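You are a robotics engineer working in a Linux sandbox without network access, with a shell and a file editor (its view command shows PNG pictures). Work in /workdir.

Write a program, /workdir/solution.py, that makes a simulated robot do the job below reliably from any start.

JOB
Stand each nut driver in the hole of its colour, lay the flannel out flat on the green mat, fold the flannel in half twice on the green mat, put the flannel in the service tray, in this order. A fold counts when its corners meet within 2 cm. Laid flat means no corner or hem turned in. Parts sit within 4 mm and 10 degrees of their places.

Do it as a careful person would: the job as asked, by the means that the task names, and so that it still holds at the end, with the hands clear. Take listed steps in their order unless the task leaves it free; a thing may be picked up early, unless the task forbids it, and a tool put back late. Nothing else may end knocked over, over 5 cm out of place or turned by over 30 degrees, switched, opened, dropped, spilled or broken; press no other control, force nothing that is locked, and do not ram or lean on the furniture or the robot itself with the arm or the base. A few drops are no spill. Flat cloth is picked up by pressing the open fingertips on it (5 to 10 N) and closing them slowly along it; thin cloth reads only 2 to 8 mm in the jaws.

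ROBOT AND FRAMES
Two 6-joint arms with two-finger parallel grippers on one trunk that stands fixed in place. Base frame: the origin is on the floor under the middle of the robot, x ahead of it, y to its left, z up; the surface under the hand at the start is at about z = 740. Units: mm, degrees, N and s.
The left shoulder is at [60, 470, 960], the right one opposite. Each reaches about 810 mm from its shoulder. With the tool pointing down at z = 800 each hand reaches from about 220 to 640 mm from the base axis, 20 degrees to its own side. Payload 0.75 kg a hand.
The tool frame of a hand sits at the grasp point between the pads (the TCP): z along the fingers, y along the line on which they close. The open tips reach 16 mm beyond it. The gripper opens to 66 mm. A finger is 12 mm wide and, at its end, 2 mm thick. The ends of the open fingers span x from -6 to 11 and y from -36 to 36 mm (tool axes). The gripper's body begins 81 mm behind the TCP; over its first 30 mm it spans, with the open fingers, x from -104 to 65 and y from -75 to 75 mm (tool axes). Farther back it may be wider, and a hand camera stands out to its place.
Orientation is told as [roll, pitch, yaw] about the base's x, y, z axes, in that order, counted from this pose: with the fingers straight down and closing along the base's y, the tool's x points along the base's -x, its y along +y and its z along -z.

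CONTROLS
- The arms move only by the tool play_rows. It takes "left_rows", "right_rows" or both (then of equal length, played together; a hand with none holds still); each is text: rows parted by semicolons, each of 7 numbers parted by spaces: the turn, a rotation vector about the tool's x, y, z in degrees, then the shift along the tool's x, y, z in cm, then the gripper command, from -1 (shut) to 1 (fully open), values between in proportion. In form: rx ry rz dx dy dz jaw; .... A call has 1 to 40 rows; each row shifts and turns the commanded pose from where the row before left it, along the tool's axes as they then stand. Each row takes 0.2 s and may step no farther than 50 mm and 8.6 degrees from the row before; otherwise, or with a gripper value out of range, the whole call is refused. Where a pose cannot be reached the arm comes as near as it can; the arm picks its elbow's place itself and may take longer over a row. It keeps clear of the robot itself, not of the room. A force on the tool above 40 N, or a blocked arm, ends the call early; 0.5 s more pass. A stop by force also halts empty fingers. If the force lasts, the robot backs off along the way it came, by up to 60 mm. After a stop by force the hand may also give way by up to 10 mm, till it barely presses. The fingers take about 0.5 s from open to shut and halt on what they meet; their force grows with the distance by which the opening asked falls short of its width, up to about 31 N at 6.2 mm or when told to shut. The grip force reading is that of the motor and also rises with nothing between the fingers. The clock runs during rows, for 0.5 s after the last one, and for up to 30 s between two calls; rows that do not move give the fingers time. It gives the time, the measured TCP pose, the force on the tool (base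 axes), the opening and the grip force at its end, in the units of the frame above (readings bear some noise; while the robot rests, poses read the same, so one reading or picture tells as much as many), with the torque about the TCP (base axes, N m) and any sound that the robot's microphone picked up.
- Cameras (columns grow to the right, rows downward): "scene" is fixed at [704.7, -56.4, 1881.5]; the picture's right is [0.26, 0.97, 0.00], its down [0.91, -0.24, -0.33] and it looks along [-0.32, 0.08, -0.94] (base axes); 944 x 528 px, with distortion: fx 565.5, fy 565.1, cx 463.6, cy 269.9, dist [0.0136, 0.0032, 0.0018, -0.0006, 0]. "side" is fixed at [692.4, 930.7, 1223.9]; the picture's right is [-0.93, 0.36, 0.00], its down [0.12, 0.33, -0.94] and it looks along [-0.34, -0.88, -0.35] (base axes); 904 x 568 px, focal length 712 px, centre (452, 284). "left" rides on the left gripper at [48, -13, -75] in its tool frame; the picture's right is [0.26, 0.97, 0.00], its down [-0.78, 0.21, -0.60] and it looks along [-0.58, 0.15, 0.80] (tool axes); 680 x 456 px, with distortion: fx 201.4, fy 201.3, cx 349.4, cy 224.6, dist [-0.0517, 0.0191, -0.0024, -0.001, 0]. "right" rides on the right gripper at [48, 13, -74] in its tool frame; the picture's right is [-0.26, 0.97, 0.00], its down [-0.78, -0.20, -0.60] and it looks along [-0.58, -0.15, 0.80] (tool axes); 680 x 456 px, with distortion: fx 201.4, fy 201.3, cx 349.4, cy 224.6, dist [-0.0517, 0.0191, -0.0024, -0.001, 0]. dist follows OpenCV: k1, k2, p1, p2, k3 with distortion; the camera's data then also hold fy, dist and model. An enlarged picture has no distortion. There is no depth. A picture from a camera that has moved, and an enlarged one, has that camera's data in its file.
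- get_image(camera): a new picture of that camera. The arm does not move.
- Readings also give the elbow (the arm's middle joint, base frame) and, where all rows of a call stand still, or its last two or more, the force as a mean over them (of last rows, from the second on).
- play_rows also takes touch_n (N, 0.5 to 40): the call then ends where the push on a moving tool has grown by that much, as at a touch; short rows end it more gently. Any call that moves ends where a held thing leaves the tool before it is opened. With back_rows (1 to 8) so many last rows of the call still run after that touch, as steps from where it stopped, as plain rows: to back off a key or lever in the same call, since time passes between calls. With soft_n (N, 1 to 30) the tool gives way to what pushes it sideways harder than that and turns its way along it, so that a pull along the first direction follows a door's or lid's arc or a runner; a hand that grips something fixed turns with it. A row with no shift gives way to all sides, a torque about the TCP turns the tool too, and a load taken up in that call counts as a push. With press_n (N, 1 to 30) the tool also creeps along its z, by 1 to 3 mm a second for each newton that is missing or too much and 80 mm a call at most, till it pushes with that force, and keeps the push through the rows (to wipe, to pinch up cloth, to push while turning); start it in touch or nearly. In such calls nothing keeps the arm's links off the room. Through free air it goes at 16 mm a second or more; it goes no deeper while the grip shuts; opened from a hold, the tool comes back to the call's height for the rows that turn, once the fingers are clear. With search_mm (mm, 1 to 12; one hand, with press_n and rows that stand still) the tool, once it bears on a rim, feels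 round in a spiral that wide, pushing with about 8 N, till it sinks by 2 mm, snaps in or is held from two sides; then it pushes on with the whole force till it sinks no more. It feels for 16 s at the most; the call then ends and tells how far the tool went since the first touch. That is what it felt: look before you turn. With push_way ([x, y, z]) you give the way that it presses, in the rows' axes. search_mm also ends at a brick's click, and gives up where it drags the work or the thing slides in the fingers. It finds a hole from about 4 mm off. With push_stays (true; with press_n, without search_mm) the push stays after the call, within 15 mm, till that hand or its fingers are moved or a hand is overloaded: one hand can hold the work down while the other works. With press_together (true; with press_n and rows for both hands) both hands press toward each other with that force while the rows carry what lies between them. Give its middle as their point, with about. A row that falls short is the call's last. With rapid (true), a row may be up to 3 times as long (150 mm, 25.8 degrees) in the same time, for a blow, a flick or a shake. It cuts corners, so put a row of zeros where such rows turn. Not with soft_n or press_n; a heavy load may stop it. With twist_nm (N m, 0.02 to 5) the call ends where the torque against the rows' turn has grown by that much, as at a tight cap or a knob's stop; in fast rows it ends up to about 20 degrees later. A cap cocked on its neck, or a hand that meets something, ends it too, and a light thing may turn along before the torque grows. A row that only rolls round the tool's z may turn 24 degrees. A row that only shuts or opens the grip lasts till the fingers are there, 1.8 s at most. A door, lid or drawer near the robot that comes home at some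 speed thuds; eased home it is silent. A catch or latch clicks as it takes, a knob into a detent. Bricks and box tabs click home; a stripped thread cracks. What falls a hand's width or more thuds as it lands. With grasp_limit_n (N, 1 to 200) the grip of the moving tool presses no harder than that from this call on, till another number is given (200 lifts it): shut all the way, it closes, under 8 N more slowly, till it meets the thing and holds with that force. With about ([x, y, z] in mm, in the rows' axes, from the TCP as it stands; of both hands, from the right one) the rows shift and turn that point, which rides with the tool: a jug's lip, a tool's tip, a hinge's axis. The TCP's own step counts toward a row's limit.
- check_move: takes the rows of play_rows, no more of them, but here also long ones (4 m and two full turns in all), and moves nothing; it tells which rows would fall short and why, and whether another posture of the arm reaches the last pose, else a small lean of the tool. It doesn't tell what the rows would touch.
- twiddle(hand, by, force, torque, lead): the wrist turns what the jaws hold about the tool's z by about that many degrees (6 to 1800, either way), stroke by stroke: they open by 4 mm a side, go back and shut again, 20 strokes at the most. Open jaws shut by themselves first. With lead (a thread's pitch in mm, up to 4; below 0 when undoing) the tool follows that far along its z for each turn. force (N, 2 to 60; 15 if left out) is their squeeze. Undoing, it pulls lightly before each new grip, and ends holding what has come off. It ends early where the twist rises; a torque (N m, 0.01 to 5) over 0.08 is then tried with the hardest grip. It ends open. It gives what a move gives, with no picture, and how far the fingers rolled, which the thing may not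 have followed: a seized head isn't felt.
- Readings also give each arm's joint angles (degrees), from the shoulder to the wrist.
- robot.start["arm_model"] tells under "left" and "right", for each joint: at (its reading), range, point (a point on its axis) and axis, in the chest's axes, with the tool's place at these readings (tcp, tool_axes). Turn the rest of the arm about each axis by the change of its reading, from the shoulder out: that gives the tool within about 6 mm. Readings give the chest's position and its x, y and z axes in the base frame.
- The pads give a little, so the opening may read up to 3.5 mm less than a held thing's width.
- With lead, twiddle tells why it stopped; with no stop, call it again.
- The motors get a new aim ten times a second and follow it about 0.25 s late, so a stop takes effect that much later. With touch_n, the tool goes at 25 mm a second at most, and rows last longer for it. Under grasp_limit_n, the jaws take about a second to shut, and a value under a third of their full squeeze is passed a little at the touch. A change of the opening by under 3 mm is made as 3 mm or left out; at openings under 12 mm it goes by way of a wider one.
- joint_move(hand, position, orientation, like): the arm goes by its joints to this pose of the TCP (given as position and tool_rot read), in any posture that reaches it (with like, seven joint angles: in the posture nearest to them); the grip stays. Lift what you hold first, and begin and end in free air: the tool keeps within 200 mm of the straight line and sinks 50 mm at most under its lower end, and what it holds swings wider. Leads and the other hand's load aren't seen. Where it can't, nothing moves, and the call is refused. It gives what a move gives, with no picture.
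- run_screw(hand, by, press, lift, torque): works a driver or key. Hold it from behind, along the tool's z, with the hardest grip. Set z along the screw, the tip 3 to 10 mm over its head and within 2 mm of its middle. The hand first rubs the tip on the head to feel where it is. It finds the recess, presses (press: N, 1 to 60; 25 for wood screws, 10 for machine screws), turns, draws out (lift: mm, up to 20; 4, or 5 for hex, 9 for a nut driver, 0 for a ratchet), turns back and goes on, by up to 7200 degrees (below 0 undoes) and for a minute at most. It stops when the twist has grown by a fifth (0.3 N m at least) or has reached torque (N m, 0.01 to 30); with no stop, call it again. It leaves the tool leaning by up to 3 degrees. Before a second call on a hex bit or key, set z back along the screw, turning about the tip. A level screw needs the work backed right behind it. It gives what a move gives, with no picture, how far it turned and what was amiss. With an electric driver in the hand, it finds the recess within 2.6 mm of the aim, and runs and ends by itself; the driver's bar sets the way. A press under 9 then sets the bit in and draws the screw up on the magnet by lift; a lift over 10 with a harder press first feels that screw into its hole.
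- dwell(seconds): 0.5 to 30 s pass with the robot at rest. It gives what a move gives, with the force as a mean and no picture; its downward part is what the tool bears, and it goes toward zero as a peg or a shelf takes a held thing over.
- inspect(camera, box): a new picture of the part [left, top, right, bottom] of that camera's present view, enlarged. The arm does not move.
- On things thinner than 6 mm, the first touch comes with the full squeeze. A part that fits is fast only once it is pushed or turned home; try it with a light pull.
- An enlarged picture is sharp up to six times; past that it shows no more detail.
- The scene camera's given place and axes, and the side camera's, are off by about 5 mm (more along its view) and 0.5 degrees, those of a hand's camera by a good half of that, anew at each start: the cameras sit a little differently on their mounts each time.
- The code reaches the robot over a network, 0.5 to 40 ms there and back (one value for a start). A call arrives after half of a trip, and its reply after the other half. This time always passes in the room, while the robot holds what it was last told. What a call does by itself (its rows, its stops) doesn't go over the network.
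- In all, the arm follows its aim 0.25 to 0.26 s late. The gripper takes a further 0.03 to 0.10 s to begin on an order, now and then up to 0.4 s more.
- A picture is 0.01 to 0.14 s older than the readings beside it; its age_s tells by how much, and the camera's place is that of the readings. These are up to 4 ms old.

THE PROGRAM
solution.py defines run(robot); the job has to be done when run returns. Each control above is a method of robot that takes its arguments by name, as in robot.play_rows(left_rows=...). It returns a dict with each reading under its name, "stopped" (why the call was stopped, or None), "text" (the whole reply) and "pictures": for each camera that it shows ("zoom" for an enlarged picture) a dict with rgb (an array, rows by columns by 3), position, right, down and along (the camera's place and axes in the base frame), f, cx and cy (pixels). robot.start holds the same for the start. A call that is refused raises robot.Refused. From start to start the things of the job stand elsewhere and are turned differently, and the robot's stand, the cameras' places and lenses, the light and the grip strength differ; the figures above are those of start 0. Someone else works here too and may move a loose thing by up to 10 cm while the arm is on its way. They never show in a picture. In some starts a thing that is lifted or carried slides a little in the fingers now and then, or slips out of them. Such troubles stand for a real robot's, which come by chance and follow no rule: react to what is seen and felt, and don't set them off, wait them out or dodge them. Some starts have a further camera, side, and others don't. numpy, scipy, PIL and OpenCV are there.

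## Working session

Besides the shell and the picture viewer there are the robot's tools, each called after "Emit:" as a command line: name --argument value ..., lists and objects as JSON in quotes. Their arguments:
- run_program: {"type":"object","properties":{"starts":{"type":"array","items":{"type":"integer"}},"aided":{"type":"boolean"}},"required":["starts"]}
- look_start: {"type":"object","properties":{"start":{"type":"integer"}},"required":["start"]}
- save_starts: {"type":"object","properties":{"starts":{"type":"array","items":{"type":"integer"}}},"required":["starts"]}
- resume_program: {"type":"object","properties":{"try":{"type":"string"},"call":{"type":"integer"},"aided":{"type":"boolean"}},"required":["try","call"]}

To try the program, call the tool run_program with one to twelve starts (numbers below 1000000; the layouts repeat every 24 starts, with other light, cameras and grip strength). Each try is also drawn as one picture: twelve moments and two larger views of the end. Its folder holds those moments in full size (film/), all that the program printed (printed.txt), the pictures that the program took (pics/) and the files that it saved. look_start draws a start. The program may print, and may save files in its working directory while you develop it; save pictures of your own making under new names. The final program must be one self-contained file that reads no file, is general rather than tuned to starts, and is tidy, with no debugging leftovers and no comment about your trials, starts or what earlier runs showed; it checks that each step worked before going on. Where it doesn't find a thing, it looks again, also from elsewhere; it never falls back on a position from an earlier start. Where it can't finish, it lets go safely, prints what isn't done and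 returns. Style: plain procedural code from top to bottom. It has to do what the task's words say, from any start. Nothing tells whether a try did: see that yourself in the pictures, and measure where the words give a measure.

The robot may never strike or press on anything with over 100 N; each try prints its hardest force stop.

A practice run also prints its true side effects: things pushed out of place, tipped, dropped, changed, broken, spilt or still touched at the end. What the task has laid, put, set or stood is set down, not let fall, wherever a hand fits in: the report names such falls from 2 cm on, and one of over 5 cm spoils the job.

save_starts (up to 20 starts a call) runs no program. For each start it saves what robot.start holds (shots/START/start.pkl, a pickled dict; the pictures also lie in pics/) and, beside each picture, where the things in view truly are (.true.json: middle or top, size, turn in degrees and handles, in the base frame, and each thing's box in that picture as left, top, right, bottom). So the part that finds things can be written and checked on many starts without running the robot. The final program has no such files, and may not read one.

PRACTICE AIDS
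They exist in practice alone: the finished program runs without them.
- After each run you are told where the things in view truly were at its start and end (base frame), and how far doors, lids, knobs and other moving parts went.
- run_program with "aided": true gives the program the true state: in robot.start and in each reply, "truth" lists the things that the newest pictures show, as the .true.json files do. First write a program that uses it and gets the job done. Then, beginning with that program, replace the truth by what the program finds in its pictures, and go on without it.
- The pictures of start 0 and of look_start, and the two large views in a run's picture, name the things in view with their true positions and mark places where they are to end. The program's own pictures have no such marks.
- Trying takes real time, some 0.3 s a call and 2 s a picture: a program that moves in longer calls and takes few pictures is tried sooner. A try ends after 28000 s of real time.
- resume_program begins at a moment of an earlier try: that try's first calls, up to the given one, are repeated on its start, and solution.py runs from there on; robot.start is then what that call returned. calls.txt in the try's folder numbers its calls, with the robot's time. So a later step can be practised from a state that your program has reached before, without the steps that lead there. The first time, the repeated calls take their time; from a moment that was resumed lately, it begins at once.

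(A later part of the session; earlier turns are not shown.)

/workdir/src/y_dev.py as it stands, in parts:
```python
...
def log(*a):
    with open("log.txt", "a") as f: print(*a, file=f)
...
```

```bash
cd /workdir; grep -n "FAILED\|lying\|look \|tried\|deep\|stopped" runs/091_start50/log.txt | cut -c1-260 | head -70
```

```text
42:lying {'black': array([373. ,  56.8, 756.3,  -0.2]), 'blue': array([372.8, 148.8, 756.3,  -0.2]), 'green': array([372.7, 102.8, 756.3,  -0.2]), 'yellow': array([372.1, -35.2, 756.3,  -0.4]), 'orange': array([373.3, 194.8, 756.3,  -0.3]), 'red': array([372.7
45:look black namespace(score=np.float32(0.31905723), middle=array([373. ,  56.8, 756.3]), heading=np.float64(-0.24639043251821136)) [-0.9 -0.1  0.  -2.2]
71:tried -16.453875546615222 [ 0.5  1.2 -3.5]
73:deep [ -4.9   3.6 -47.4] [ 0.9  0.3 -2.4]
79:look blue namespace(score=np.float32(0.7007266), middle=array([372.8, 148.8, 756.3]), heading=np.float64(-0.2128562488778698)) [ 1.5 -0.3  0.  -0.9]
86:[ 136  131.7] n28  | l [449.7  76.4 850.2] e[-45.3  76.4 -72.3] q[-59  33  92  60  44   2] F[ 1 -2 -1] w0.0 g25 stopped in row 15 (left hand): the held thing left the tool; the commanded pose is now the measured one
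87:      TEXT left joints allow a turn about the tool's z of: [170.0, -170.0] stopped in row 15 (left hand): the held thing left the tool; the commanded pose is now the measured one
88:FAILED blue 0.0
93:lying {'blue': None, 'green': array([371.6, 103.2, 756.3,  -4.9]), 'yellow': array([372.1, -35.3, 756.3,  -0.4]), 'orange': array([373.3, 194.8, 756.3,  -0.2]), 'red': array([372.6,  10.6, 756.3,  -3.4])}
96:look green namespace(score=np.float32(0.6388345), middle=array([371.6, 103.2, 756.3]), heading=np.float64(-4.855270694578394)) [ 0.6 -0.5  0.  -6. ]
123:tried -16.744937358580728 [ 0.2  2.1 -3.7]
125:deep [ -3.2   2.3 -48.3] [ 0.8  2.3 -3.3]
131:look yellow namespace(score=np.float32(0.79638785), middle=array([372.1, -35.3, 756.3]), heading=np.float64(-0.4103908756226815)) [0.6 0.1 0.  0.1]
146:tried -15.86412913454808 [-0.8 -0.2 -2.9]
148:deep [ -2.4   2.2 -46.3] [-0.1  1.6 -1.3]
154:look orange namespace(score=np.float32(0.45876944), middle=array([373.3, 194.8, 756.3]), heading=np.float64(-0.2290483466321689)) [ 0.4 -0.   0.  -0. ]
171:tried -15.697798777607204 [-0.2  1.8 -2.7]
173:deep [ -2.6   0.9 -46.3] [-0.5  0.7 -1.3]
179:look red namespace(score=np.float32(0.63627255), middle=array([372.6,  10.6, 756.3]), heading=np.float64(-3.418213340221911)) [ 0.2 -0.4  0.  -4.2]
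209:tried -14.182942089232824 [-1.  -0.  -1.2]
211:deep [ -3.3   1.3 -45.3] [-0.9  1.8 -0.3]
217:lying {'blue': None}
232:look blue namespace(score=np.float32(0.8052766), middle=array([499. , 111.7, 756.3]), heading=np.float64(-89.19472239199035)) [  0.6  -0.7   0.  -88.5]
233:[ 318  307.0] n4  | l [534.9 130.  874.5] e[35.4 16.6 97.7] q[-28  35  76 -28  51  78] F[ 8 -4  2] w37.8 g0 stopped in row 3 (left hand): the force on the tool passed its limit at 41 N (the readings are from after the stop); the commanded pose is now the m
234:      TEXT left joints allow a turn about the tool's z of: [90.0, -250.0] stops so far: 1, the hardest at 41 N stopped in row 3 (left hand): the force on the tool passed its limit at 41 N (the readings are from after the stop); the commanded pose is now th
235:[ 321  309.2] n27 {'touch_n': 14} | l [535.7 129.9 873.8] e[ 36.1  16.5 125. ] q[-28  35  77 -29  49  80] F[-1  0  2] w37.8 g0 stopped in row 7 (left hand): the force on the tool changed by as much as was asked; the commanded pose now lies on the row's lin
236:      TEXT left joints allow a turn about the tool's z of: [90.0, -250.0] stops so far: 1, the hardest at 41 N stopped in row 7 (left hand): the force on the tool changed by as much as was asked; the commanded pose now lies on the row's line, as far along 
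242:lying {'blue': None}
257:look blue namespace(score=np.float32(0.81099534), middle=array([498.8, 111.3, 756.3]), heading=np.float64(-89.16720671884025)) [  1.2  -2.2   0.  -88.4]
258:[ 354  339.1] n4  | l [529.3 127.1 861.7] e[29.4 15.7 84.9] q[-29  37  76 -28  51  78] F[ 0  0 -3] w38.0 g0 stopped in row 3 (left hand): the force on the tool passed its limit at 40 N (the readings are from after the stop); the commanded pose is now the m
259:      TEXT left joints allow a turn about the tool's z of: [90.0, -250.0] stops so far: 2, the hardest at 41 N stopped in row 3 (left hand): the force on the tool passed its limit at 40 N (the readings are from after the stop); the commanded pose is now th
260:[ 359  344.0] n24 {'touch_n': 14} | l [523.5 115.6 801.3] e[23.6  4.2 52.5] q[-30  43  76 -29  47  79] F[ 2 -1  1] w38.0 g0 stopped in row 21 (left hand): the force on the tool changed by as much as was asked; the commanded pose now lies on the row's line,
261:      TEXT left joints allow a turn about the tool's z of: [90.0, -250.0] stops so far: 2, the hardest at 41 N stopped in row 21 (left hand): the force on the tool changed by as much as was asked; the commanded pose now lies on the row's line, as far along
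267:lying {'blue': None}
282:look blue namespace(score=np.float32(0.79585856), middle=array([499.1, 111.3, 756.3]), heading=np.float64(-89.50018174216984)) [  1.   -2.6   0.  -88.5]
285:[ 401  376.3] n1  | l [514.4 106.1 802. ] e[14.3 -5.  25.3] q[-31  44  74 -28  49  76] F[-2  1  2] w38.0 g0 stopped in row 1 (left hand): the force on the tool passed its limit at 42 N (the readings are from after the stop); the commanded pose is now the m
286:      TEXT left joints allow a turn about the tool's z of: [100.0, -250.0] stops so far: 3, the hardest at 42 N stopped in row 1 (left hand): the force on the tool passed its limit at 42 N (the readings are from after the stop); the commanded pose is now t
287:[ 404  379.9] n11 {'touch_n': 14} | l [526.6 104.6 803.7] e[26.6 -6.6 54.9] q[-31  44  74 -29  46  79] F[-2  2  2] w38.0 g0 stopped in row 11 (left hand): the force on the tool changed by as much as was asked; the commanded pose now lies on the row's line,
288:      TEXT left joints allow a turn about the tool's z of: [90.0, -250.0] stops so far: 3, the hardest at 42 N stopped in row 11 (left hand): the force on the tool changed by as much as was asked; the commanded pose now lies on the row's line, as far along
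294:lying {'blue': None}
307:[ 434  409.3] n18  | l [503.9 129.4 862.5] e[15.7 -5.5 48.7] q[-30  34  81 -28  51  78] F[ 2 -1 -4] w66.0 g0 stopped in row 18 (left hand): the force on the tool passed its limit at 40 N (the readings are from after the stop); the commanded pose is now the
308:      TEXT left joints allow a turn about the tool's z of: [90.0, -250.0] stops so far: 4, the hardest at 42 N stopped in row 18 (left hand): the force on the tool passed its limit at 40 N (the readings are from after the stop); the commanded pose is now t
311:[ 437  413.1] n6  | l [490.  123.5 834.9] e[  1.9 -11.4  21.1] q[-31  36  82 -28  51  78] F[ 0 -1  1] w66.0 g0 stopped in row 6 (left hand): the force on the tool passed its limit at 40 N (the readings are from after the stop); the commanded pose is now th
312:      TEXT left joints allow a turn about the tool's z of: [90.0, -250.0] stops so far: 5, the hardest at 42 N stopped in row 6 (left hand): the force on the tool passed its limit at 40 N (the readings are from after the stop); the commanded pose is now th
318:look blue namespace(score=np.float32(0.7954837), middle=array([488.8, 112.5, 756.3]), heading=np.float64(-88.17589136525396)) [ -0.   -2.    0.  -89.1]
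321:[ 446  420.8] n1  | l [500.9 108.  802. ] e[12.1 -4.9 25.2] q[-32  42  78 -29  48  78] F[-1  0  3] w38.0 g0 stopped in row 1 (left hand): the force on the tool passed its limit at 40 N (the readings are from after the stop); the commanded pose is now the m
322:      TEXT left joints allow a turn about the tool's z of: [90.0, -250.0] stops so far: 6, the hardest at 42 N stopped in row 1 (left hand): the force on the tool passed its limit at 40 N (the readings are from after the stop); the commanded pose is now th
323:[ 450  424.5] n11 {'touch_n': 14} | l [510.  105.7 803. ] e[21.2 -7.2 54.3] q[-31  42  78 -30  46  80] F[-2  2  1] w38.0 g0 stopped in row 11 (left hand): the force on the tool changed by as much as was asked; the commanded pose now lies on the row's line,
324:      TEXT left joints allow a turn about the tool's z of: [90.0, -250.0] stops so far: 6, the hardest at 42 N stopped in row 11 (left hand): the force on the tool changed by as much as was asked; the commanded pose now lies on the row's line, as far along
622:[1241  767.7] n14 {'press_n': 7.0} | l [ 285.5 -193.9  743.4] e[-20.9  -6.5  -0.6] q[-69  64  52 -15  27  33] F[-1  3  3] w28.5 g0 | r [ 301.5 -485.2  740.6] e[-27.3  -5.4  -3.4] q[ -6  13 147   7  17  71] F[-1 -1 10] w31.5 g2 stopped in row 6 (right hand)
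623:      TEXT left joints allow a turn about the tool's z of: [70.0, -210.0] right joints allow a turn about the tool's z of: [100.0, -250.0] stops so far: 7, the hardest at 43 N stopped in row 6 (right hand): the force on the tool passed its limit at 43 N (t
644:[1274  801.0] n14 {'press_n': 7.0} | l [ 302.3 -198.9  743.2] e[ -5.1 -11.2  -0.8] q[-69  65  50  -7  24  28] F[-1  2  1] w4.0 g3 | r [ 327.8 -487.9  740.8] e[-3.   0.4 -3.2] q[ -8  14 146  18  11  57] F[-2  1  2] w1.5 g19 stopped in row 13 (right hand): t
645:      TEXT left joints allow a turn about the tool's z of: [60.0, -200.0] right joints allow a turn about the tool's z of: [120.0, -230.0] stops so far: 8, the hardest at 50 N stopped in row 13 (right hand): the force on the tool passed its limit at 50 N (
755:[1509  950.5] n14 {'press_n': 7.0} | l [ 292.1 -133.3  742.2] e[-19.3  -3.4  -1.8] q[-68  62  49  -4  50  32] F[ 1 -3 -1] w26.8 g0 | r [ 274.3 -481.1  741.1] e[-25.2  -1.7  -2.9] q[ -6  10 153   9  14  70] F[ 2  0 -1] w30.2 g0 stopped in row 7 (right hand)
756:      TEXT left joints allow a turn about the tool's z of: [140.0, -200.0] right joints allow a turn about the tool's z of: [60.0, -220.0] stops so far: 9, the hardest at 50 N stopped in row 7 (right hand): the force on the tool passed its limit at 41 N (t
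775:[1544  980.4] n14 {'press_n': 7.0} | l [ 290.1 -130.1  742.1] e[-21.7  -0.4  -1.9] q[-68  62  49  -5  51  33] F[-1  3  3] w30.5 g0 | r [ 269.1 -483.1  740.8] e[-29.8  -3.5  -3.2] q[ -7  10 153   9  14  71] F[2 1 6] w35.0 g0 stopped in row 6 (right hand): t
776:      TEXT left joints allow a turn about the tool's z of: [140.0, -210.0] right joints allow a turn about the tool's z of: [50.0, -220.0] stops so far: 10, the hardest at 50 N stopped in row 6 (right hand): the force on the tool passed its limit at 42 N (
875:[1778 1118.7] n14 {'press_n': 7.0} | l [ 289.9 -174.5  744.3] e[-12.5  -6.3   0.3] q[-67  64  48 -18  39  48] F[ 2 -1  1] w20.2 g0 | r [ 269.6 -467.   741. ] e[-24.4  -0.3  -3. ] q[  2  10 154   1  13 -83] F[ 2 -1  1] w25.0 g0 stopped in row 8 (right hand)
876:      TEXT left joints allow a turn about the tool's z of: [120.0, -220.0] right joints allow a turn about the tool's z of: [210.0, -50.0] stops so far: 11, the hardest at 50 N stopped in row 8 (right hand): the force on the tool passed its limit at 40 N (
```

```bash
cd /workdir; cat dev/rounds.py dev/sl.sh dev/pick.py; bash dev/sl.sh 091 54 55 | cut -c1-220 | head -120
```

```text
# rounds.py RUNNO w starts... : top views of the rounds, one row per start
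exec(open('/workdir/dev/lib.py').read())
r,w=sys.argv[1],int(sys.argv[2]); rows=[]; cols=1900//w
for s in sys.argv[3:]:
    d='/workdir/runs/%s_start%s/'%(r,s); ns=sorted(int(os.path.basename(f)[5:-4]) for f in glob.glob(d+'round*.pkl'))
    fs=[d+'v%03d.jpg'%n for n in ns][1:]; ims=[(cv2.imread(f)[65:-65,65:-50,::-1],s+' '+f[-7:-4]) for f in fs if os.path.exists(f)]
    if os.environ.get('PACK') is None:
        while len(ims)%cols: ims.append((np.zeros_like(ims[0][0]),''))
    rows+=ims
montage([i for i,_ in rows],cols,w,labels=[l for _,l in rows])
#!/bin/bash
# sl.sh RUNNO starts... : short spreading log
r=$1; shift
for s in "$@"; do echo "== $s"; awk '/STATE after1/{f=1} f' /workdir/runs/${r}_start$s/log.txt | grep -a "^DO\|^MISHAP\|^SPAN\|HELD.*False\|^slide\|STATE round\|STATE f\|^flat.*share \(0.9\|1\)\|short$\|passed its\|^TRUTH fold\|^MOVED\|Error\|^Mishap\|^Trouble" | sed 's/STATE round\([0-9]*\) t \([0-9]*\).*/#\1@\2/; s/^DO //; s/\(SPAN [0-9]*\).*/\1/; s/^\[ *[0-9]* *\([0-9]*\).*fell short/short@\1/; s/^\[ *[0-9]* *\([0-9]*\).*passed its.*/FORCE@\1/; s/^ *TEXT.*//; s/array//; s/  */ /g' | cut -c1-110 | tr '\n' ';'; echo; done
# pick.py cols w RUN_start:lo-hi ... : all saved pictures with counts in these ranges
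exec(open('/workdir/dev/lib.py').read())
cols,w=int(sys.argv[1]),int(sys.argv[2]); ims=[]; box=eval(os.environ.get('BOX','None'))
for a in sys.argv[3:]:
    r,rng=a.split(':'); lo,hi=map(int,rng.split('-')); d='/workdir/runs/%s_start%s/'%tuple(r.split('_'))
    fs=sorted([f for p in os.environ.get('PATS','s*_*.jpg v*.jpg h*.jpg').split() for f in glob.glob(d+p) if lo<=int(os.path.basename(f)[1:4])<=hi],key=lambda f:(int(os.path.basename(f)[1:4]),os.path.basename(f)[0]!='v',f))
    for f in fs:
        i=cv2.imread(f)[...,::-1]; n=os.path.basename(f)
        i=i[65:-65,65:-50] if n[0]=='v' else i if n[0]=='h' else i[box[1]:box[3],box[0]:box[2]] if box else i[:450,180:700]
        ims.append((i,r[4:]+' '+n[:8]))
montage([i for i,_ in ims],cols,w,labels=[l for _,l in ims])
== 54
#44@306;open_up;SPAN 343;#75@432;lay_out;MISHAP the flannel does not hang between the hands;#77@482;open_up;SPAN 309;#83@545;lay_away;MISHAP the flannel does not hang between the hands;#85@600;open_up;SPAN 366;#100@685;o
== 55
#34@313;open_up;HELD hem False 0.0 lean 135;SPAN 344;#47@408;lay_out;SPAN 363;#49@461;flat? [ 1.7 42.9 2. 18.1] dent 20.7 [ 5.4 10. 10. 8.4] share 0.916 off -12;lay_away;SPAN 354;#51@513;lay_out;SPAN 358;#53@563;flat? [ 
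```

```bash
cd /workdir; for s in 48 49 50 51 52 53 54 55 58 62 66 68; do bash dev/sl.sh 091 $s | sed 's/flat? \[[^]]*\] dent [0-9.-]* \[[^]]*\] share \([0-9.]*\) off [-0-9]*/[\1]/g; s/MISHAP the flannel does not hang between the hands/LOST/g; s/FORCE@[0-9]*;/F/g' | cut -c1-900; done; python3 dev/rounds.py 091 158 48 51 53 54 55 62
```

```text
== 48
#28@261;open_up;SPAN 314;#44@343;open_up;SPAN 318;#54@414;open_up;SPAN 394;#78@525;lay_out;slide [-220.5 -30.6] 0.0 ('right', ([508.9, -57.3]), 8);SPAN 409;#82@604;open_up;SPAN 316;#101@691;lay_out;SPAN 357;#103@741;[0.995];STATE flat t 741.7;STATE fold1 t 810.5;F;F;F;MISHAP fold the near edge could not be taken;#127@983;
== 49
#46@310;open_up;SPAN 327;#78@471;lay_away;SPAN 253;#80@516;lay_out;LOST;#82@562;open_up;#112@665;open_up;SPAN 380;#132@765;open_up;SPAN 394;#139@839;open_up;#176@952;open_up;short@975;SPAN 375;#183@1023;
== 50
#76@431;open_up;SPAN 330;#105@562;lay_out;LOST;#107@622;open_up;SPAN 331;#145@751;lay_away;F;F;slide [ 0.5 63.3] 0.0 ('right', ([ 319.3, -242.5]), 0);SPAN 326;#153@879;lay_out;SPAN 367;short@913;#155@934;lay_away;F;F;SPAN 366;#161@1044;lay_out;SPAN 334;short@1081;#163@1102;[0.986];lay_away;F;SPAN 304;#167@1180;
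== 51
#29@268;open_up;short@336;SPAN 303;#47@360;lay_away;SPAN 246;#49@414;lay_away;SPAN 356;#53@487;lay_out;SPAN 357;#55@533;[0.936];lay_away;SPAN 359;#57@588;lay_out;SPAN 361;#59@643;[1.017];lay_away;SPAN 355;#61@695;open_up;short@742;SPAN 328;#71@767;lay_out;SPAN 356;#73@821;[1.003];lay_away;SPAN 347;#75@866;lay_out;LOST;#77@910;open_up;#107@1015;
== 52
#40@298;open_up;#70@400;open_up;#100@503;open_up;#130@608;open_up;#160@718;open_up;#192@844;open_up;SPAN 352;#199@916;open_up;#229@1020;
== 53
#36@289;open_up;short@313;SPAN 320;#42@359;open_up;SPAN 312;#61@447;lay_out;LOST;#63@496;open_up;SPAN 329;#70@564;lay_out;SPAN 344;#72@616;lay_away;SPAN 335;#74@663;lay_out;SPAN 361;#76@712;lay_away;LOST;#78@757;open_up;#116@955;open_up;SPAN 341;#125@1031;
== 54
#44@306;open_up;SPAN 343;#75@432;lay_out;LOST;#77@482;open_up;SPAN 309;#83@545;lay_away;LOST;#85@600;open_up;SPAN 366;#100@685;open_up;SPAN 286;#108@756;lay_away;SPAN 329;#110@812;open_up;SPAN 328;#117@883;lay_out;slide [34.8 69.6] 0.0 ('right', ([ 293.7, -160.1]), 0);slide [48.4 -0. ] 0.0 ('right', ([ 283.7, -326.6]), 0);SPAN 363;#123@966;[0.910];lay_away;SPAN 354;#125@1012;
== 55
#34@313;open_up;HELD hem False 0.0 lean 135;SPAN 344;#47@408;lay_out;SPAN 363;#49@461;[0.916];lay_away;SPAN 354;#51@513;lay_out;SPAN 358;#53@563;[0.939];lay_away;SPAN 325;#55@608;lay_out;slide [-59.1 -26.5] 0.0 ('right', ([500.5, 0.2]), 20);SPAN 354;short@664;#59@683;[0.938];lay_away;SPAN 355;#61@729;open_up;SPAN 328;#74@810;lay_out;SPAN 352;#76@862;[0.961];lay_away;SPAN 354;#78@905;lay_out;SPAN 353;#80@957;[0.902];lay_away;SPAN 354;#82@1002;lay_away;SPAN 306;#84@1044;
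== 58
#43@342;open_up;SPAN 375;#49@409;lay_out;slide [18.7 20.5] 0.0 ('right', ([ 352. , -254.3]), 0);LOST;#53@471;open_up;SPAN 358;#60@537;open_up;SPAN 345;#83@651;lay_away;slide [-28.7 -14.3] 0.0 ('right', ([ 389.7, -224.3]), 0);slide [ 3.7 -21.3] 0.0 ('right', ([ 358.2, -211.6]), 0);SPAN 358;#89@734;lay_out;slide [-6.8 18.5] 0.0 ('right', ([ 368.7, -255.3]), 0);SPAN 355;#93@798;lay_away;slide [-2. -2.6] 0.0 ('right', ([ 358.1, -236.2]), 0);slide [-2.3 2.5] 0.0 ('right', ([ 358.5, -239.5]), 0);slide [-0.5 -0. ] 0.0 ('right', ([ 356.4, -235.4]), 0);slide [ 0.4 -0.3] 0.0 ('right', ([ 358.9, -241.9]), 0);slide [-3.8 1.5] 0.0 ('right', ([ 362.7, -245. ]), 0);MISHAP the near side of the flannel is out of reach;#104@869;lay_out;slide [-0.4 -0.9] 0.0 ('right', ([ 356.5, -237.1]), 0);slide [2.2 3. ] 0.0 ('right', ([ 355.1, -241. ]), 0);slide [-3.8 -4.3] 0.0 ('right', ([ 364.1, -239.7]), 0);slide [-2
== 62
#31@280;open_up;SPAN 354;#51@403;lay_out;SPAN 361;#53@454;[1.004];lay_away;SPAN 359;#55@495;[0.932];lay_out;SPAN 370;#57@546;[1.014];lay_away;SPAN 363;#59@590;lay_out;SPAN 365;#61@638;[0.998];lay_away;SPAN 362;#65@707;open_up;short@727;short@805;SPAN 315;#99@832;lay_out;SPAN 363;#101@888;[0.974];lay_away;SPAN 366;#103@929;lay_out;SPAN 361;#105@979;[1.004];
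== 66
#212@981;open_up;HELD hem False 0.0 lean 135;#249@1129;open_up;short@1152;#279@1234;open_up;#309@1340;open_up;HELD hem False 0.0 lean 135;HELD hem False 0.0 lean 135;#351@1490;open_up;HELD hem False 0.0 lean 135;#392@1622;open_up;HELD hem False 0.0 lean 135;HELD hem False 0.0 lean 135;#431@1777;
== 68
#29@272;open_up;SPAN 357;#47@381;lay_out;slide [-109.7 -21.9] 0.0 ('right', ([ 411.7, -126.5]), 0);F;F;F;F;MISHAP the near side of the flannel is out of reach;#58@537;lay_away;F;F;F;F;F;MISHAP the near side of the flannel is out of reach;#69@695;lay_out;F;F;F;F;F;MISHAP the near side of the flannel is out of reach;#80@855;lay_away;SPAN 348;#82@903;lay_out;SPAN 334;#84@959;[0.909];lay_away;F;F;F;F;slide [29.1 0. ] 0.0 ('right', ([ 293.8, -383.3]), 0);MISHAP the near side of the flannel is out of reach;#95@1109;
```

View /workdir/dev/v.jpg

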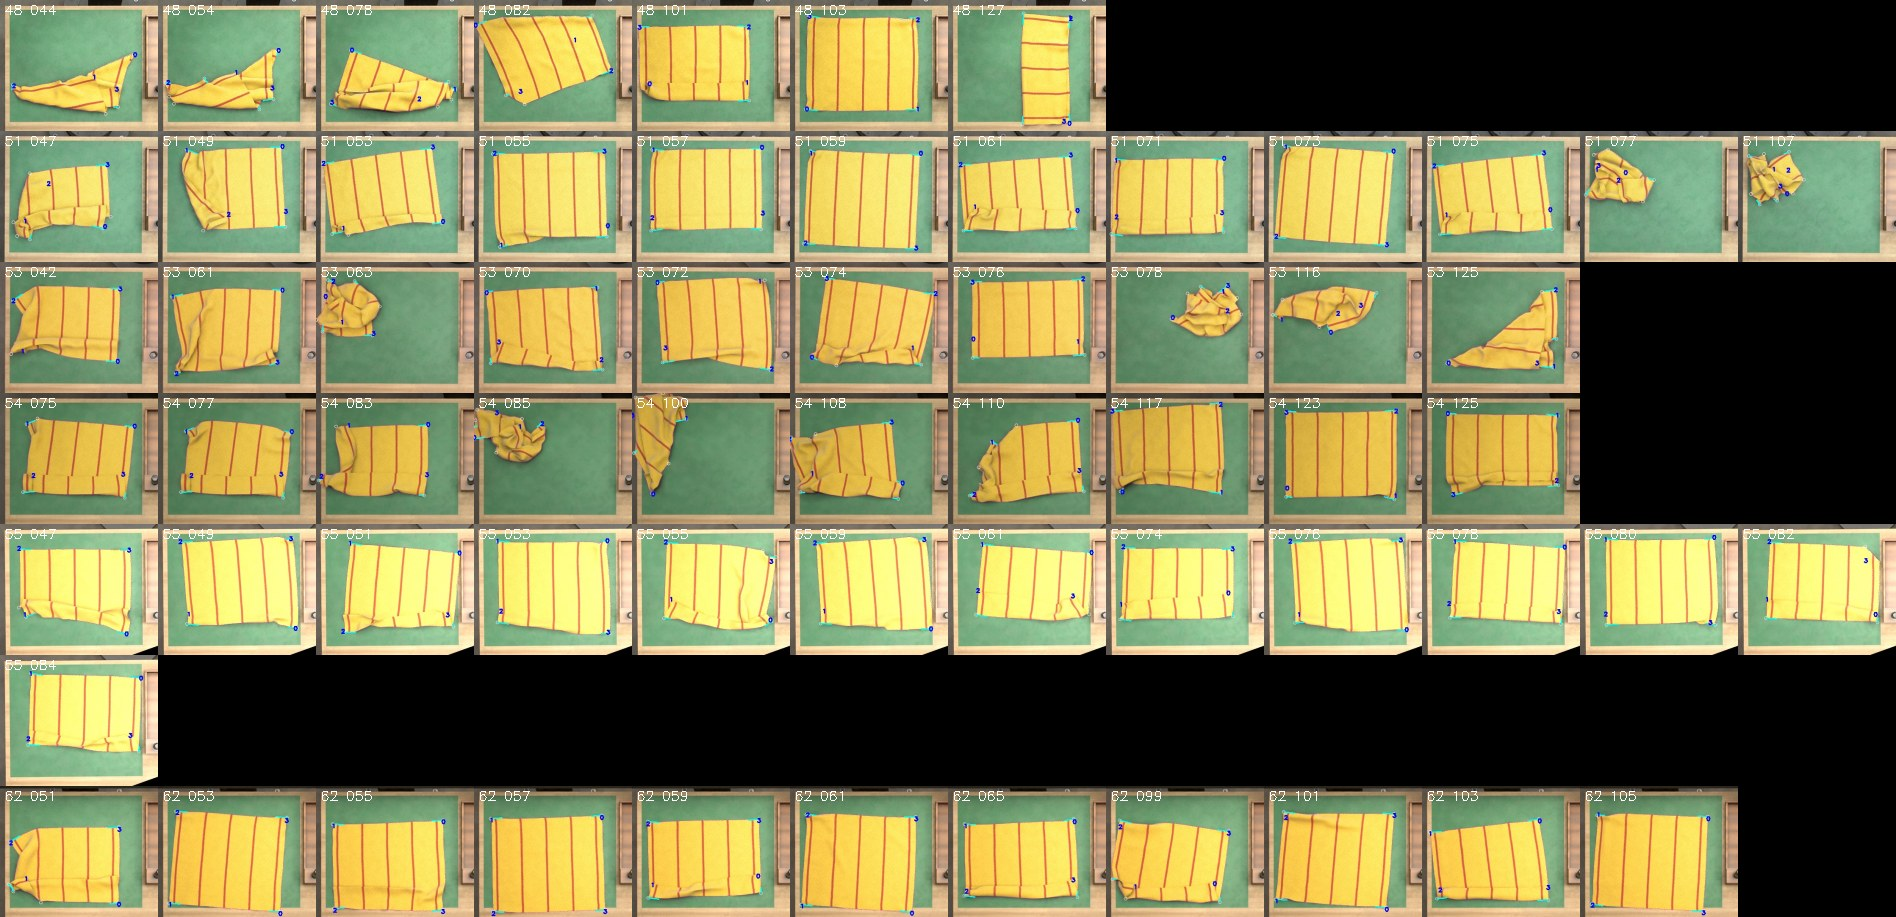

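```bash
cd /workdir; for s in 48 50 51 53 54 55 58 62 68; do echo "== $s"; grep -a "^deficit\|^flat?.*share \(0.8\|0.9\|1\)\|^DO lay_out" runs/091_start$s/log.txt | grep -a -A2 "DO lay_out" | grep -av "^--\|^DO" | cut -c1-100; done
```

```text
== 48
deficit 0.0
flat? [-16.9  27.5  41.4 131.1] dent 2.8 [5.  9.9 0.  9.3] share 0.805 off 26
deficit 0.0
flat? [ 6.7  2.1 -2.4  8.3] dent 7.6 [ 6.7  9.3 10.  10. ] share 0.995 off -23
== 50
flat? [ 0.9 15.3 35.4 68.3] dent 8.1 [ 7.8 10.   0.   4. ] share 0.874 off -8
deficit 37.0
flat? [-3.3 46.4 -7.9 38.5] dent 5.5 [ 9.8  7.9 10.   6.2] share 0.899 off -16
deficit 37.0
flat? [20.1  9.4  2.6  8.3] dent 10.0 [3.7 5.8 0.  6.7] share 0.986 off -12
== 51
deficit 0.0
flat? [-2.7  2.6 11.  31.7] dent 21.2 [ 9.4 10.   7.5  9.1] share 0.936 off -18
deficit 0.0
flat? [ 6.7  9.4 -2.3  1.6] dent 2.1 [ 8.3  4.7 10.   8.1] share 1.017 off -15
deficit 0.0
flat? [ 9.1 12.4 -0.8  2.9] dent 2.5 [ 9.   4.9 10.   9.5] share 1.003 off -5
== 53
flat? [ 3.8 87.8 -4.5 48.2] dent 2.7 [0.  5.7 4.6 8.4] share 0.839 off -10
deficit 30.712603024349335
flat? [10.9 48.8 10.4 20.3] dent 28.7 [ 2.1  6.9  9.5 10. ] share 0.896 off -12
deficit 22.712603024349335
flat? [-2.6 67.8 -4.1 67.1] dent 4.8 [10.   8.9  5.9  9.9] share 0.814 off -20
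== 54
flat? [ 5.5 59.9 22.6 15.1] dent 23.5 [10.  9.  0. 10.] share 0.844 off 11
deficit 0.0
flat? [ 2.  30.2  9.9 17.3] dent 15.0 [9.6 8.6 5.5 9.2] share 0.910 off -27
== 55
deficit 51.83073057403212
flat? [ 1.7 42.9  2.  18.1] dent 20.7 [ 5.4 10.  10.   8.4] share 0.916 off -12
deficit 51.83073057403212
flat? [ 3.8 47.2 -7.9  7. ] dent 7.7 [ 5.1 10.  10.   7.6] share 0.939 off -24
deficit 51.83073057403212
flat? [ 3.2 50.4 -3.4 12.4] dent 3.7 [ 6.1 10.  10.   9.9] share 0.938 off -1
deficit 51.83073057403212
flat? [-2.3 47.4 -5.7 12.4] dent 5.8 [ 9.2 10.   7.6  8.6] share 0.961 off 3
deficit 51.83073057403212
flat? [ 8.1 28.5  8.9 31.6] dent 7.7 [ 8.2 10.  10.   0. ] share 0.902 off -18
== 58
deficit 149.0
== 62
deficit 0.0
flat? [-1.5  7.3 -2.5 -0.4] dent 3.1 [9.8 9.7 9.8 9.3] share 1.004 off 15
deficit 0.0
flat? [-0.7  2.4 -6.1 -1.2] dent 4.1 [ 9.2 10.  10.   8.2] share 1.014 off 15
deficit 0.0
flat? [ 4.9 13.1  1.  -5.4] dent 4.2 [10.   9.  10.   9.7] share 0.998 off 17
deficit 0.0
flat? [ 1.3 21.9 -0.3  0.6] dent 8.7 [ 9.8 10.  10.  10. ] share 0.974 off -1
deficit 0.0
flat? [-0.1 17.2 -5.4 -1.3] dent 4.0 [ 8.7  6.8 10.  10. ] share 1.004 off 12
== 68
deficit 19.089967683730123
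flat? [ 4.7 37.   5.8 17.3] dent 28.1 [3.5 8.6 9.  8.9] share 0.909 off -15
```

```bash
cd /workdir; PATS='s*_*.jpg' BOX='(100,0,800,520)' python3 dev/pick.py 4 470 091_55:47-53 091_55:74-80 091_54:117-123 091_53:70-76 091_62:51-57; ls runs/091_start55/*.jpg | head -40
```

```text
runs/091_start55/s039_357_side.jpg
runs/091_start55/s045_380_side.jpg
runs/091_start55/s046_389_side.jpg
runs/091_start55/s048_437_side.jpg
runs/091_start55/s050_495_side.jpg
runs/091_start55/s052_539_side.jpg
runs/091_start55/s054_590_side.jpg
runs/091_start55/s058_656_side.jpg
runs/091_start55/s060_711_side.jpg
runs/091_start55/s072_784_side.jpg
runs/091_start55/s073_792_side.jpg
runs/091_start55/s075_838_side.jpg
runs/091_start55/s077_887_side.jpg
runs/091_start55/s079_933_side.jpg
runs/091_start55/s081_984_side.jpg
runs/091_start55/s083_1026_side.jpg
runs/091_start55/v034.jpg
runs/091_start55/v047.jpg
runs/091_start55/v049.jpg
runs/091_start55/v051.jpg
runs/091_start55/v053.jpg
runs/091_start55/v055.jpg
runs/091_start55/v057.jpg
runs/091_start55/v059.jpg
runs/091_start55/v061.jpg
runs/091_start55/v074.jpg
runs/091_start55/v076.jpg
runs/091_start55/v078.jpg
runs/091_start55/v080.jpg
runs/091_start55/v082.jpg
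runs/091_start55/v084.jpg
```

View /workdir/dev/v.jpg

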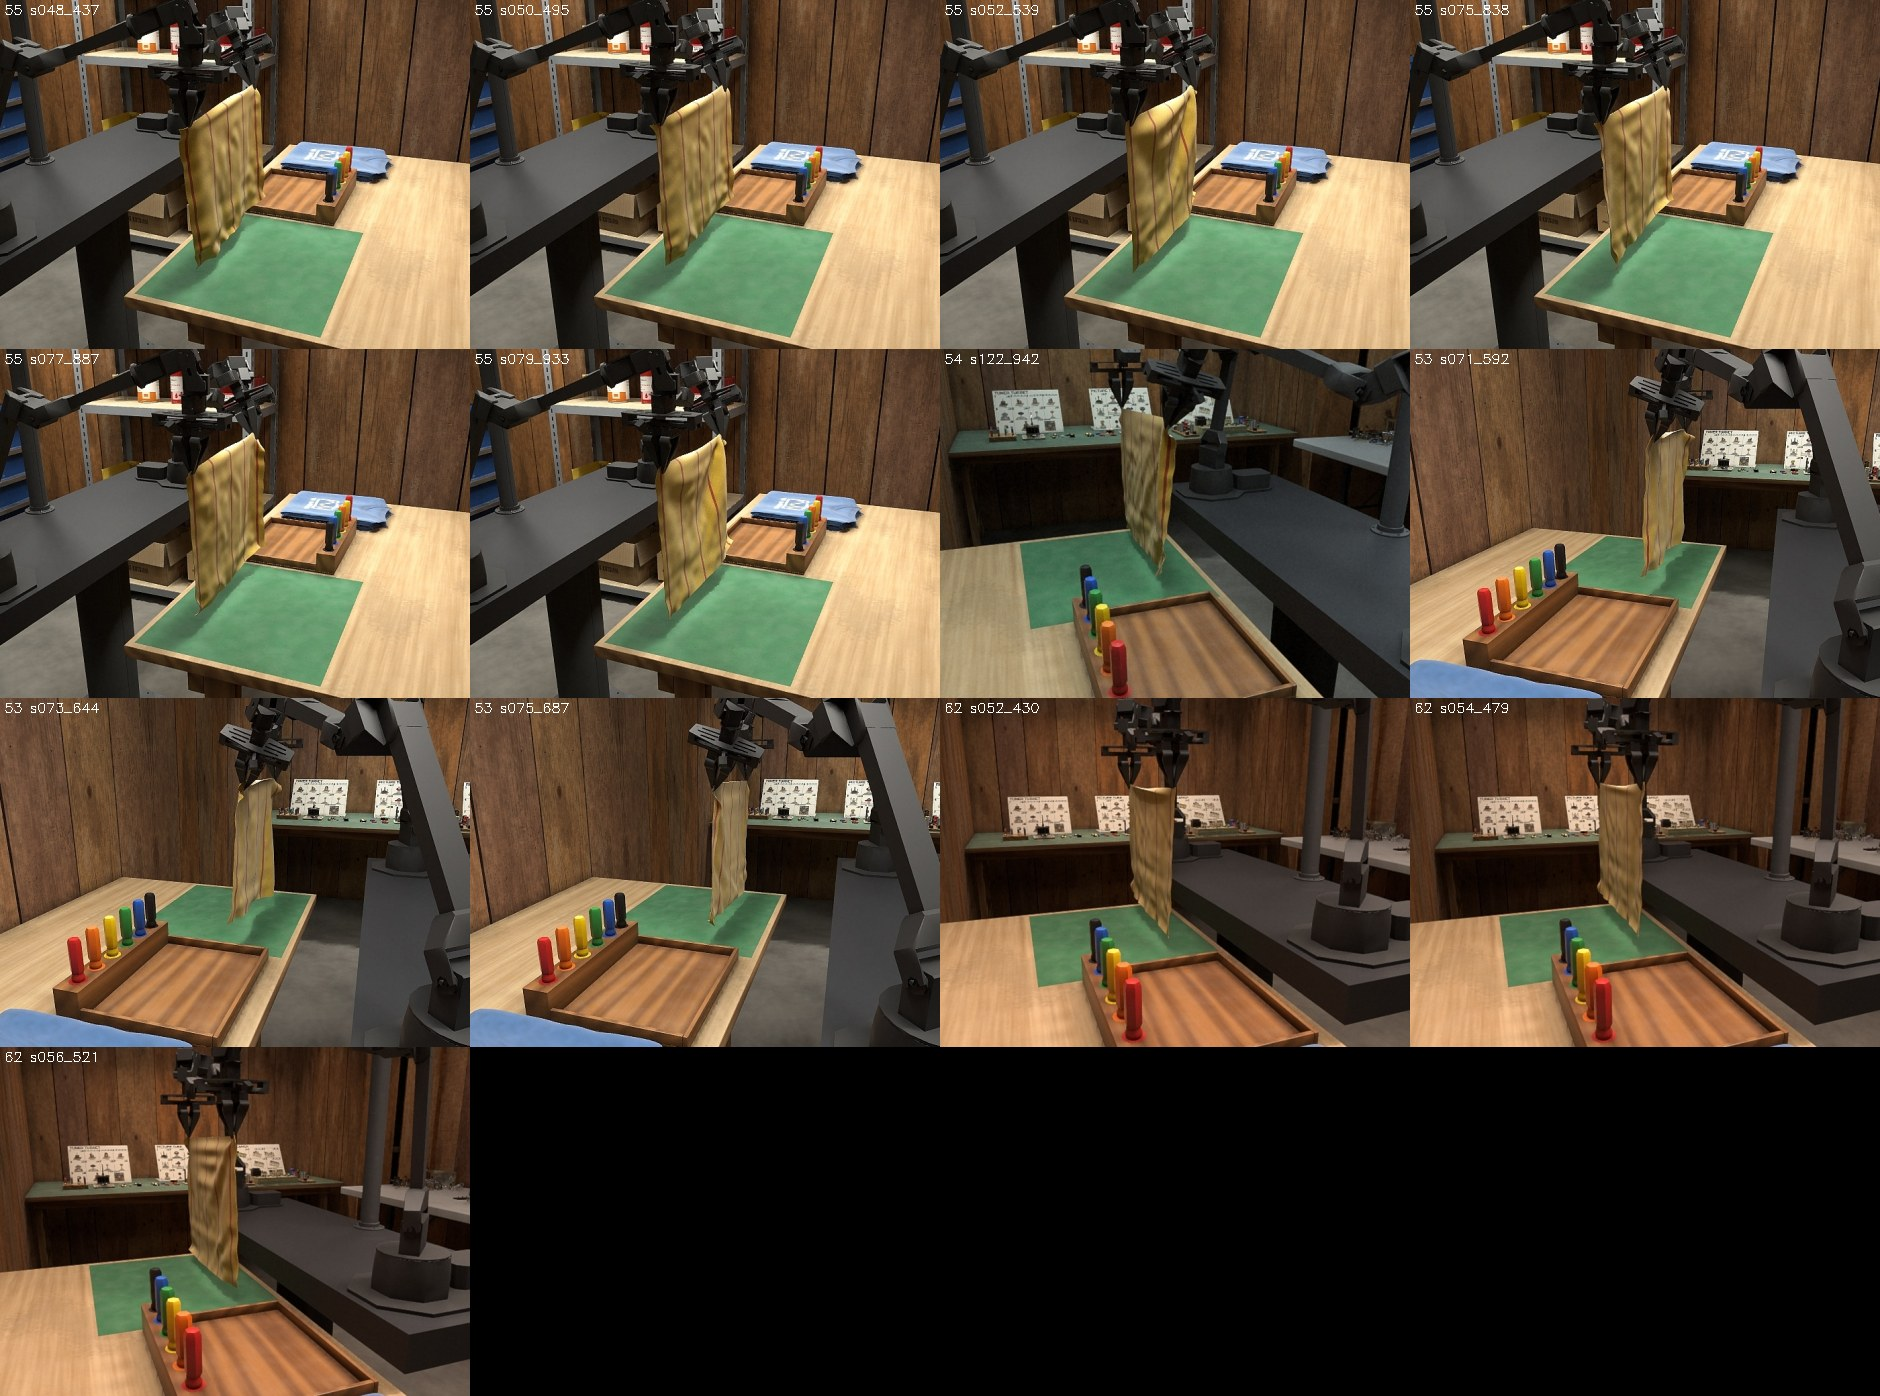

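```bash
cd /workdir; python3 - <<'E'
import re,glob
for s in (48,49,50,51,53,54,55,58,62,68):
    L=open('runs/091_start%d/log.txt'%s,errors='ignore').read().split('\n')
    for i,l in enumerate(L):
        if l.startswith('HELD sweep'):
            out=[]
            for m in L[i+1:i+60]:
                if 'left the tool' in m and m.startswith('['): out.append('LEFT@'+re.search(r' ([\d.]+)\]',m).group(1)+re.search(r'\((left|right) hand',m).group(1)[0])
                if m.startswith('SPAN'): out.append(m[:8]); break
                if m.startswith('MISHAP'): out.append('LOST'); break
                if m.startswith('STATE'): break
            ws=[re.findall(r'w([\d.]+) g(\d+)',m) for m in L[i+1:i+14] if m.startswith('[')][:12:3]
            print(s,l[11:],out,' '.join('/'.join(a for a,b in w) for w in ws))
E
```

```text
48 [(8.5, 33), (1.8, 32)] ['SPAN 409'] 8.5/1.8 8.5/1.8 8.5/1.8 8.5/1.8
48 [(2.0, 33), (1.8, 33)] ['SPAN 357'] 1.8/1.8 1.8/1.8 1.8/1.7
48 [(2.2, 33), (2.2, 33)] [] 2.2/2.2
49 [(2.0, 33), (2.3, 33)] ['SPAN 253'] 2.0/2.3 2.0/2.3 2.0/2.3 30.0
49 [(0.0, 25), (1.6, 33)] ['LOST'] 0.0/1.6 0.0/1.6 0.0/1.6 0.0/1.6
50 [(1.5, 33), (0.0, 25)] ['LOST'] 1.5/0.0 1.5/0.0 1.5/0.0 1.5/0.0
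50 [(2.0, 33), (1.5, 33)] ['SPAN 326'] 1.8/1.5 1.8/1.5 1.8/1.5 29.8/29.5
50 [(1.0, 33), (2.2, 33)] ['SPAN 367'] 0.8/2.2 0.5/2.2 0.5/2.2 2.2
50 [(2.2, 33), (2.2, 32)] ['SPAN 366'] 2.2/2.2 2.2/2.2 2.2/2.2 30.2/30.2
50 [(1.8, 33), (1.8, 32)] ['SPAN 334'] 1.8/1.8 1.8/1.8 1.8/1.8 2.0/1.8
50 [(2.2, 32), (1.5, 33)] ['SPAN 304'] 2.2/1.5 2.2/1.5 2.2/1.5 30.2/30.5
51 [(1.0, 33), (2.3, 33)] ['SPAN 246'] 0.8/2.3 0.8/2.3 0.8/2.3 29.8
51 [(1.3, 33), (11.9, 31)] ['SPAN 356'] 1.3/11.8 1.3/11.8 1.3/11.8 1.3/11.8
51 [(1.0, 33), (1.6, 33)] ['SPAN 357'] 0.7/1.6 0.7/1.6 0.4/1.6
51 [(1.8, 32), (1.7, 33)] ['SPAN 359'] 1.7/1.6 1.7/1.6 1.6/1.7 29.6/29.8
51 [(1.2, 33), (9.6, 29)] ['SPAN 361'] 1.2/9.6 1.3/9.7 1.2/9.4
51 [(1.9, 33), (2.3, 32)] ['SPAN 355'] 1.8/2.3 1.8/2.3 1.8/2.3 29.8/30.4
51 [(1.8, 33), (2.5, 13)] ['SPAN 356'] 1.8/2.6 1.8/2.6 1.7/2.5
51 [(1.6, 33), (2.2, 33)] ['SPAN 347'] 1.4/2.2 1.4/2.2 1.4/2.2 29.5/30.1
51 [(0.0, 23), (2.0, 8)] ['LOST'] 0.0/2.0 0.0/2.0 0.0/2.0 0.0/2.0
53 [(0.0, 24), (2.3, 14)] ['LOST'] 0.0/2.3 0.0/2.3 0.0/2.3 0.0/2.3
53 [(2.1, 33), (1.1, 32)] ['SPAN 344'] 2.1/1.1 2.1/1.1 2.1/1.3
53 [(2.3, 32), (1.5, 33)] ['SPAN 335'] 2.3/1.3 2.3/1.3 2.3/1.3 30.2/30.2
53 [(1.7, 33), (1.7, 32)] ['SPAN 361'] 1.7/1.7 1.7/1.7 1.7/1.7
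53 [(1.7, 32), (0.0, 26)] ['LOST'] 1.7/0.0 1.7/0.0 1.7/0.0 1.7/0.0
54 [(0.0, 26), (0.0, 26)] ['LOST'] 0.0/0.0 0.0/0.0 0.0/0.0 0.0/0.0
54 [(0.0, 26), (10.4, 30)] ['LOST'] 0.0/10.4 0.0/10.4 0.0/10.4 0.0/10.4
54 [(2.3, 33), (2.9, 32)] ['SPAN 329'] 2.3/2.9 2.3/2.9 2.3/2.9 30.2/29.9
54 [(1.7, 33), (1.7, 32)] ['SPAN 363'] 1.7/1.7 1.7/1.7 1.7/1.7
54 [(1.7, 33), (1.7, 33)] ['SPAN 354'] 1.7/1.7 1.7/1.7 1.7/1.7 29.9/29.6
55 [(2.3, 28), (1.6, 27)] ['SPAN 363'] 2.3/1.6 2.3/1.6 2.3/1.6
55 [(2.2, 28), (1.8, 28)] ['SPAN 354'] 2.2/1.8 2.2/1.8 2.0/1.8 30.1/29.9
55 [(2.0, 27), (1.6, 28)] ['SPAN 358'] 2.0/1.6 2.0/1.6 2.0/1.6
55 [(2.2, 28), (1.6, 28)] ['SPAN 325'] 2.2/1.6 2.3/1.6 2.2/1.6 30.2/29.7
55 [(2.3, 28), (1.8, 27)] ['SPAN 354'] 2.3/1.8 2.3/1.8 2.3/1.8 1.8
55 [(2.3, 28), (1.6, 28)] ['SPAN 355'] 2.3/1.6 2.3/1.6 2.3/1.6 2.3/1.6
55 [(2.3, 27), (1.6, 28)] ['SPAN 352'] 2.3/1.6 2.3/1.6 2.3/1.6
55 [(2.3, 28), (1.8, 27)] ['SPAN 354'] 2.3/1.8 2.3/1.8 2.3/1.8 30.4/29.9
55 [(2.2, 28), (1.6, 27)] ['SPAN 353'] 2.2/1.6 2.2/1.6 2.0/1.6
55 [(2.2, 28), (1.8, 28)] ['SPAN 354'] 2.2/1.8 2.2/1.8 2.2/1.6 30.1/29.7
55 [(2.3, 27), (1.6, 28)] ['SPAN 306'] 2.3/1.6 2.3/1.6 2.3/1.6 30.2/29.7
58 [(2.1, 33), (0.0, 26)] ['LOST'] 2.1/0.0 2.1/0.0 2.1/0.0 2.1/0.0
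58 [(1.0, 33), (1.8, 8)] ['SPAN 358'] 1.0/1.8 1.0/1.8 1.0/1.8 0.7/1.8
58 [(2.4, 33), (1.8, 32)] ['SPAN 355'] 2.4/1.8 2.4/1.8 2.4/1.8
62 [(1.9, 33), (2.2, 32)] ['SPAN 361'] 1.9/2.2 1.9/2.2 1.9/2.2 1.9/1.9
62 [(1.9, 33), (2.2, 33)] ['SPAN 359'] 1.9/2.2 1.9/2.2 1.9/2.2 29.8/30.1
62 [(1.6, 32), (1.3, 33)] ['SPAN 370'] 1.6/1.3 1.6/1.3 1.6/1.0
62 [(1.6, 33), (1.6, 33)] ['SPAN 363'] 1.6/1.6 1.6/1.6 1.6/1.6 29.4/30.4
62 [(1.9, 33), (2.2, 32)] ['SPAN 365'] 1.9/2.2 1.9/2.2 1.9/1.9
62 [(1.0, 33), (2.2, 32)] ['SPAN 362'] 0.6/2.2 0.6/2.2 0.6/2.2 29.8/30.1
62 [(1.6, 33), (2.6, 13)] ['SPAN 363'] 1.6/2.6 1.6/2.6 1.6/2.6
62 [(1.9, 33), (9.6, 30)] ['SPAN 366'] 1.9/9.6 1.9/9.6 1.9/9.6 29.8/29.4
62 [(1.9, 10), (2.2, 32)] ['SPAN 361'] 1.9/2.2 1.9/2.2 1.9/1.9
68 [(2.2, 32), (2.2, 33)] ['SPAN 348'] 2.2/1.9 2.2/1.9 2.2/1.9 2.2/1.9
68 [(1.9, 16), (2.4, 13)] ['SPAN 334'] 2.2/2.4 1.9/2.4 1.9/2.4
```

```bash
cd /workdir; grep -a "^take worth\|^hem\|STATE round\|^HELD\|^TRUTH" runs/091_start52/log.txt | awk '/round40/{f=1} f' | cut -c1-170 | head -60; ls runs/091_start52 | head -30; ls runs/091_start52/pics | wc -l; PATS='s*_*.jpg v*.jpg' BOX='(150,0,800,520)' python3 dev/pick.py 6 315 091_52:40-199
```

```text
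STATE round40 t 298.9
take worth 0.86 cost 28
HELD pinch [(6.5, 18)]
TRUTH [[396, -155, 751], [409, -320, 767], [418, -76, 769], [432, -57, 744]] {'top_z': 800.0, 'lies_open': 0.24}
STATE round70 t 400.6
take worth 0.55 cost 31
HELD pinch [(3.8, 10)]
TRUTH [[471, -137, 754], [485, -324, 752], [363, -180, 741], [504, -78, 745]] {'top_z': 799.0, 'lies_open': 0.23}
STATE round100 t 503.9
take worth 0.56 cost 30
HELD pinch [(2.9, 32)]
TRUTH [[501, -103, 746], [465, -343, 757], [452, -84, 748], [507, -81, 744]] {'top_z': 798.0, 'lies_open': 0.27}
STATE round130 t 608.9
take worth 0.20 cost 28
HELD pinch [(1.3, 32)]
TRUTH [[485, -101, 745], [546, -89, 741], [454, -107, 758], [450, -256, 746]] {'top_z': 800.0, 'lies_open': 0.27}
STATE round160 t 718.4
take worth 0.32 cost 26
TRUTH [[467, -92, 741], [547, -90, 741], [454, -104, 762], [443, -257, 746]] {'top_z': 798.0, 'lies_open': 0.27}
take worth 0.65 cost 30
HELD pinch [(2.9, 4)]
TRUTH [[467, -222, 771], [510, -153, 778], [468, -65, 741], [445, -140, 744]] {'top_z': 807.0, 'lies_open': 0.25}
STATE round192 t 844.6
take worth 0.49 cost 27
HELD pinch [(3.1, 33)]
hem [ 422.7 -106.1 1078.8] depth 308 slope 0 slant 23 contrast 1.4
hem [ 427.7 -112.8 1082.2] depth 304 slope 5 slant 15 contrast 1.3
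hem [ 426.9 -114.7 1082.4] depth 304 slope 6 slant 14 contrast 1.3
HELD hem True 1.9 lean 135
TRUTH [[519, 77, 741], [576, -184, 748], [603, -283, 741], [446, 34, 744]] {'top_z': 788.0, 'lies_open': 0.38}
STATE round199 t 916.0
take worth 0.60 cost 32
HELD pinch [(2.3, 12)]
TRUTH [[501, -175, 741], [487, 110, 751], [426, -128, 741], [462, -294, 751]] {'top_z': 806.0, 'lies_open': 0.31}
STATE round229 t 1020.3
after0.pkl
after1.pkl
c001_scene.pkl
c002_scenez.pkl
c003_left.pkl
c004_leftz.pkl
c005_leftz.pkl
c006_leftz.pkl
c007_left.pkl
c008_leftz.pkl
c009_leftz.pkl
c010_leftz.pkl
c011_left.pkl
c012_leftz.pkl
c013_leftz.pkl
c014_leftz.pkl
c015_left.pkl
c016_leftz.pkl
c017_leftz.pkl
c018_scenez.pkl
c019_scenez.pkl
c020_scenez.pkl
c021_scenez.pkl
c022_scenez.pkl
c023_scenez.pkl
c024_scenez.pkl
c025_scenez.pkl
c026_left.pkl
c027_left.pkl
c028_leftz.pkl
514
```

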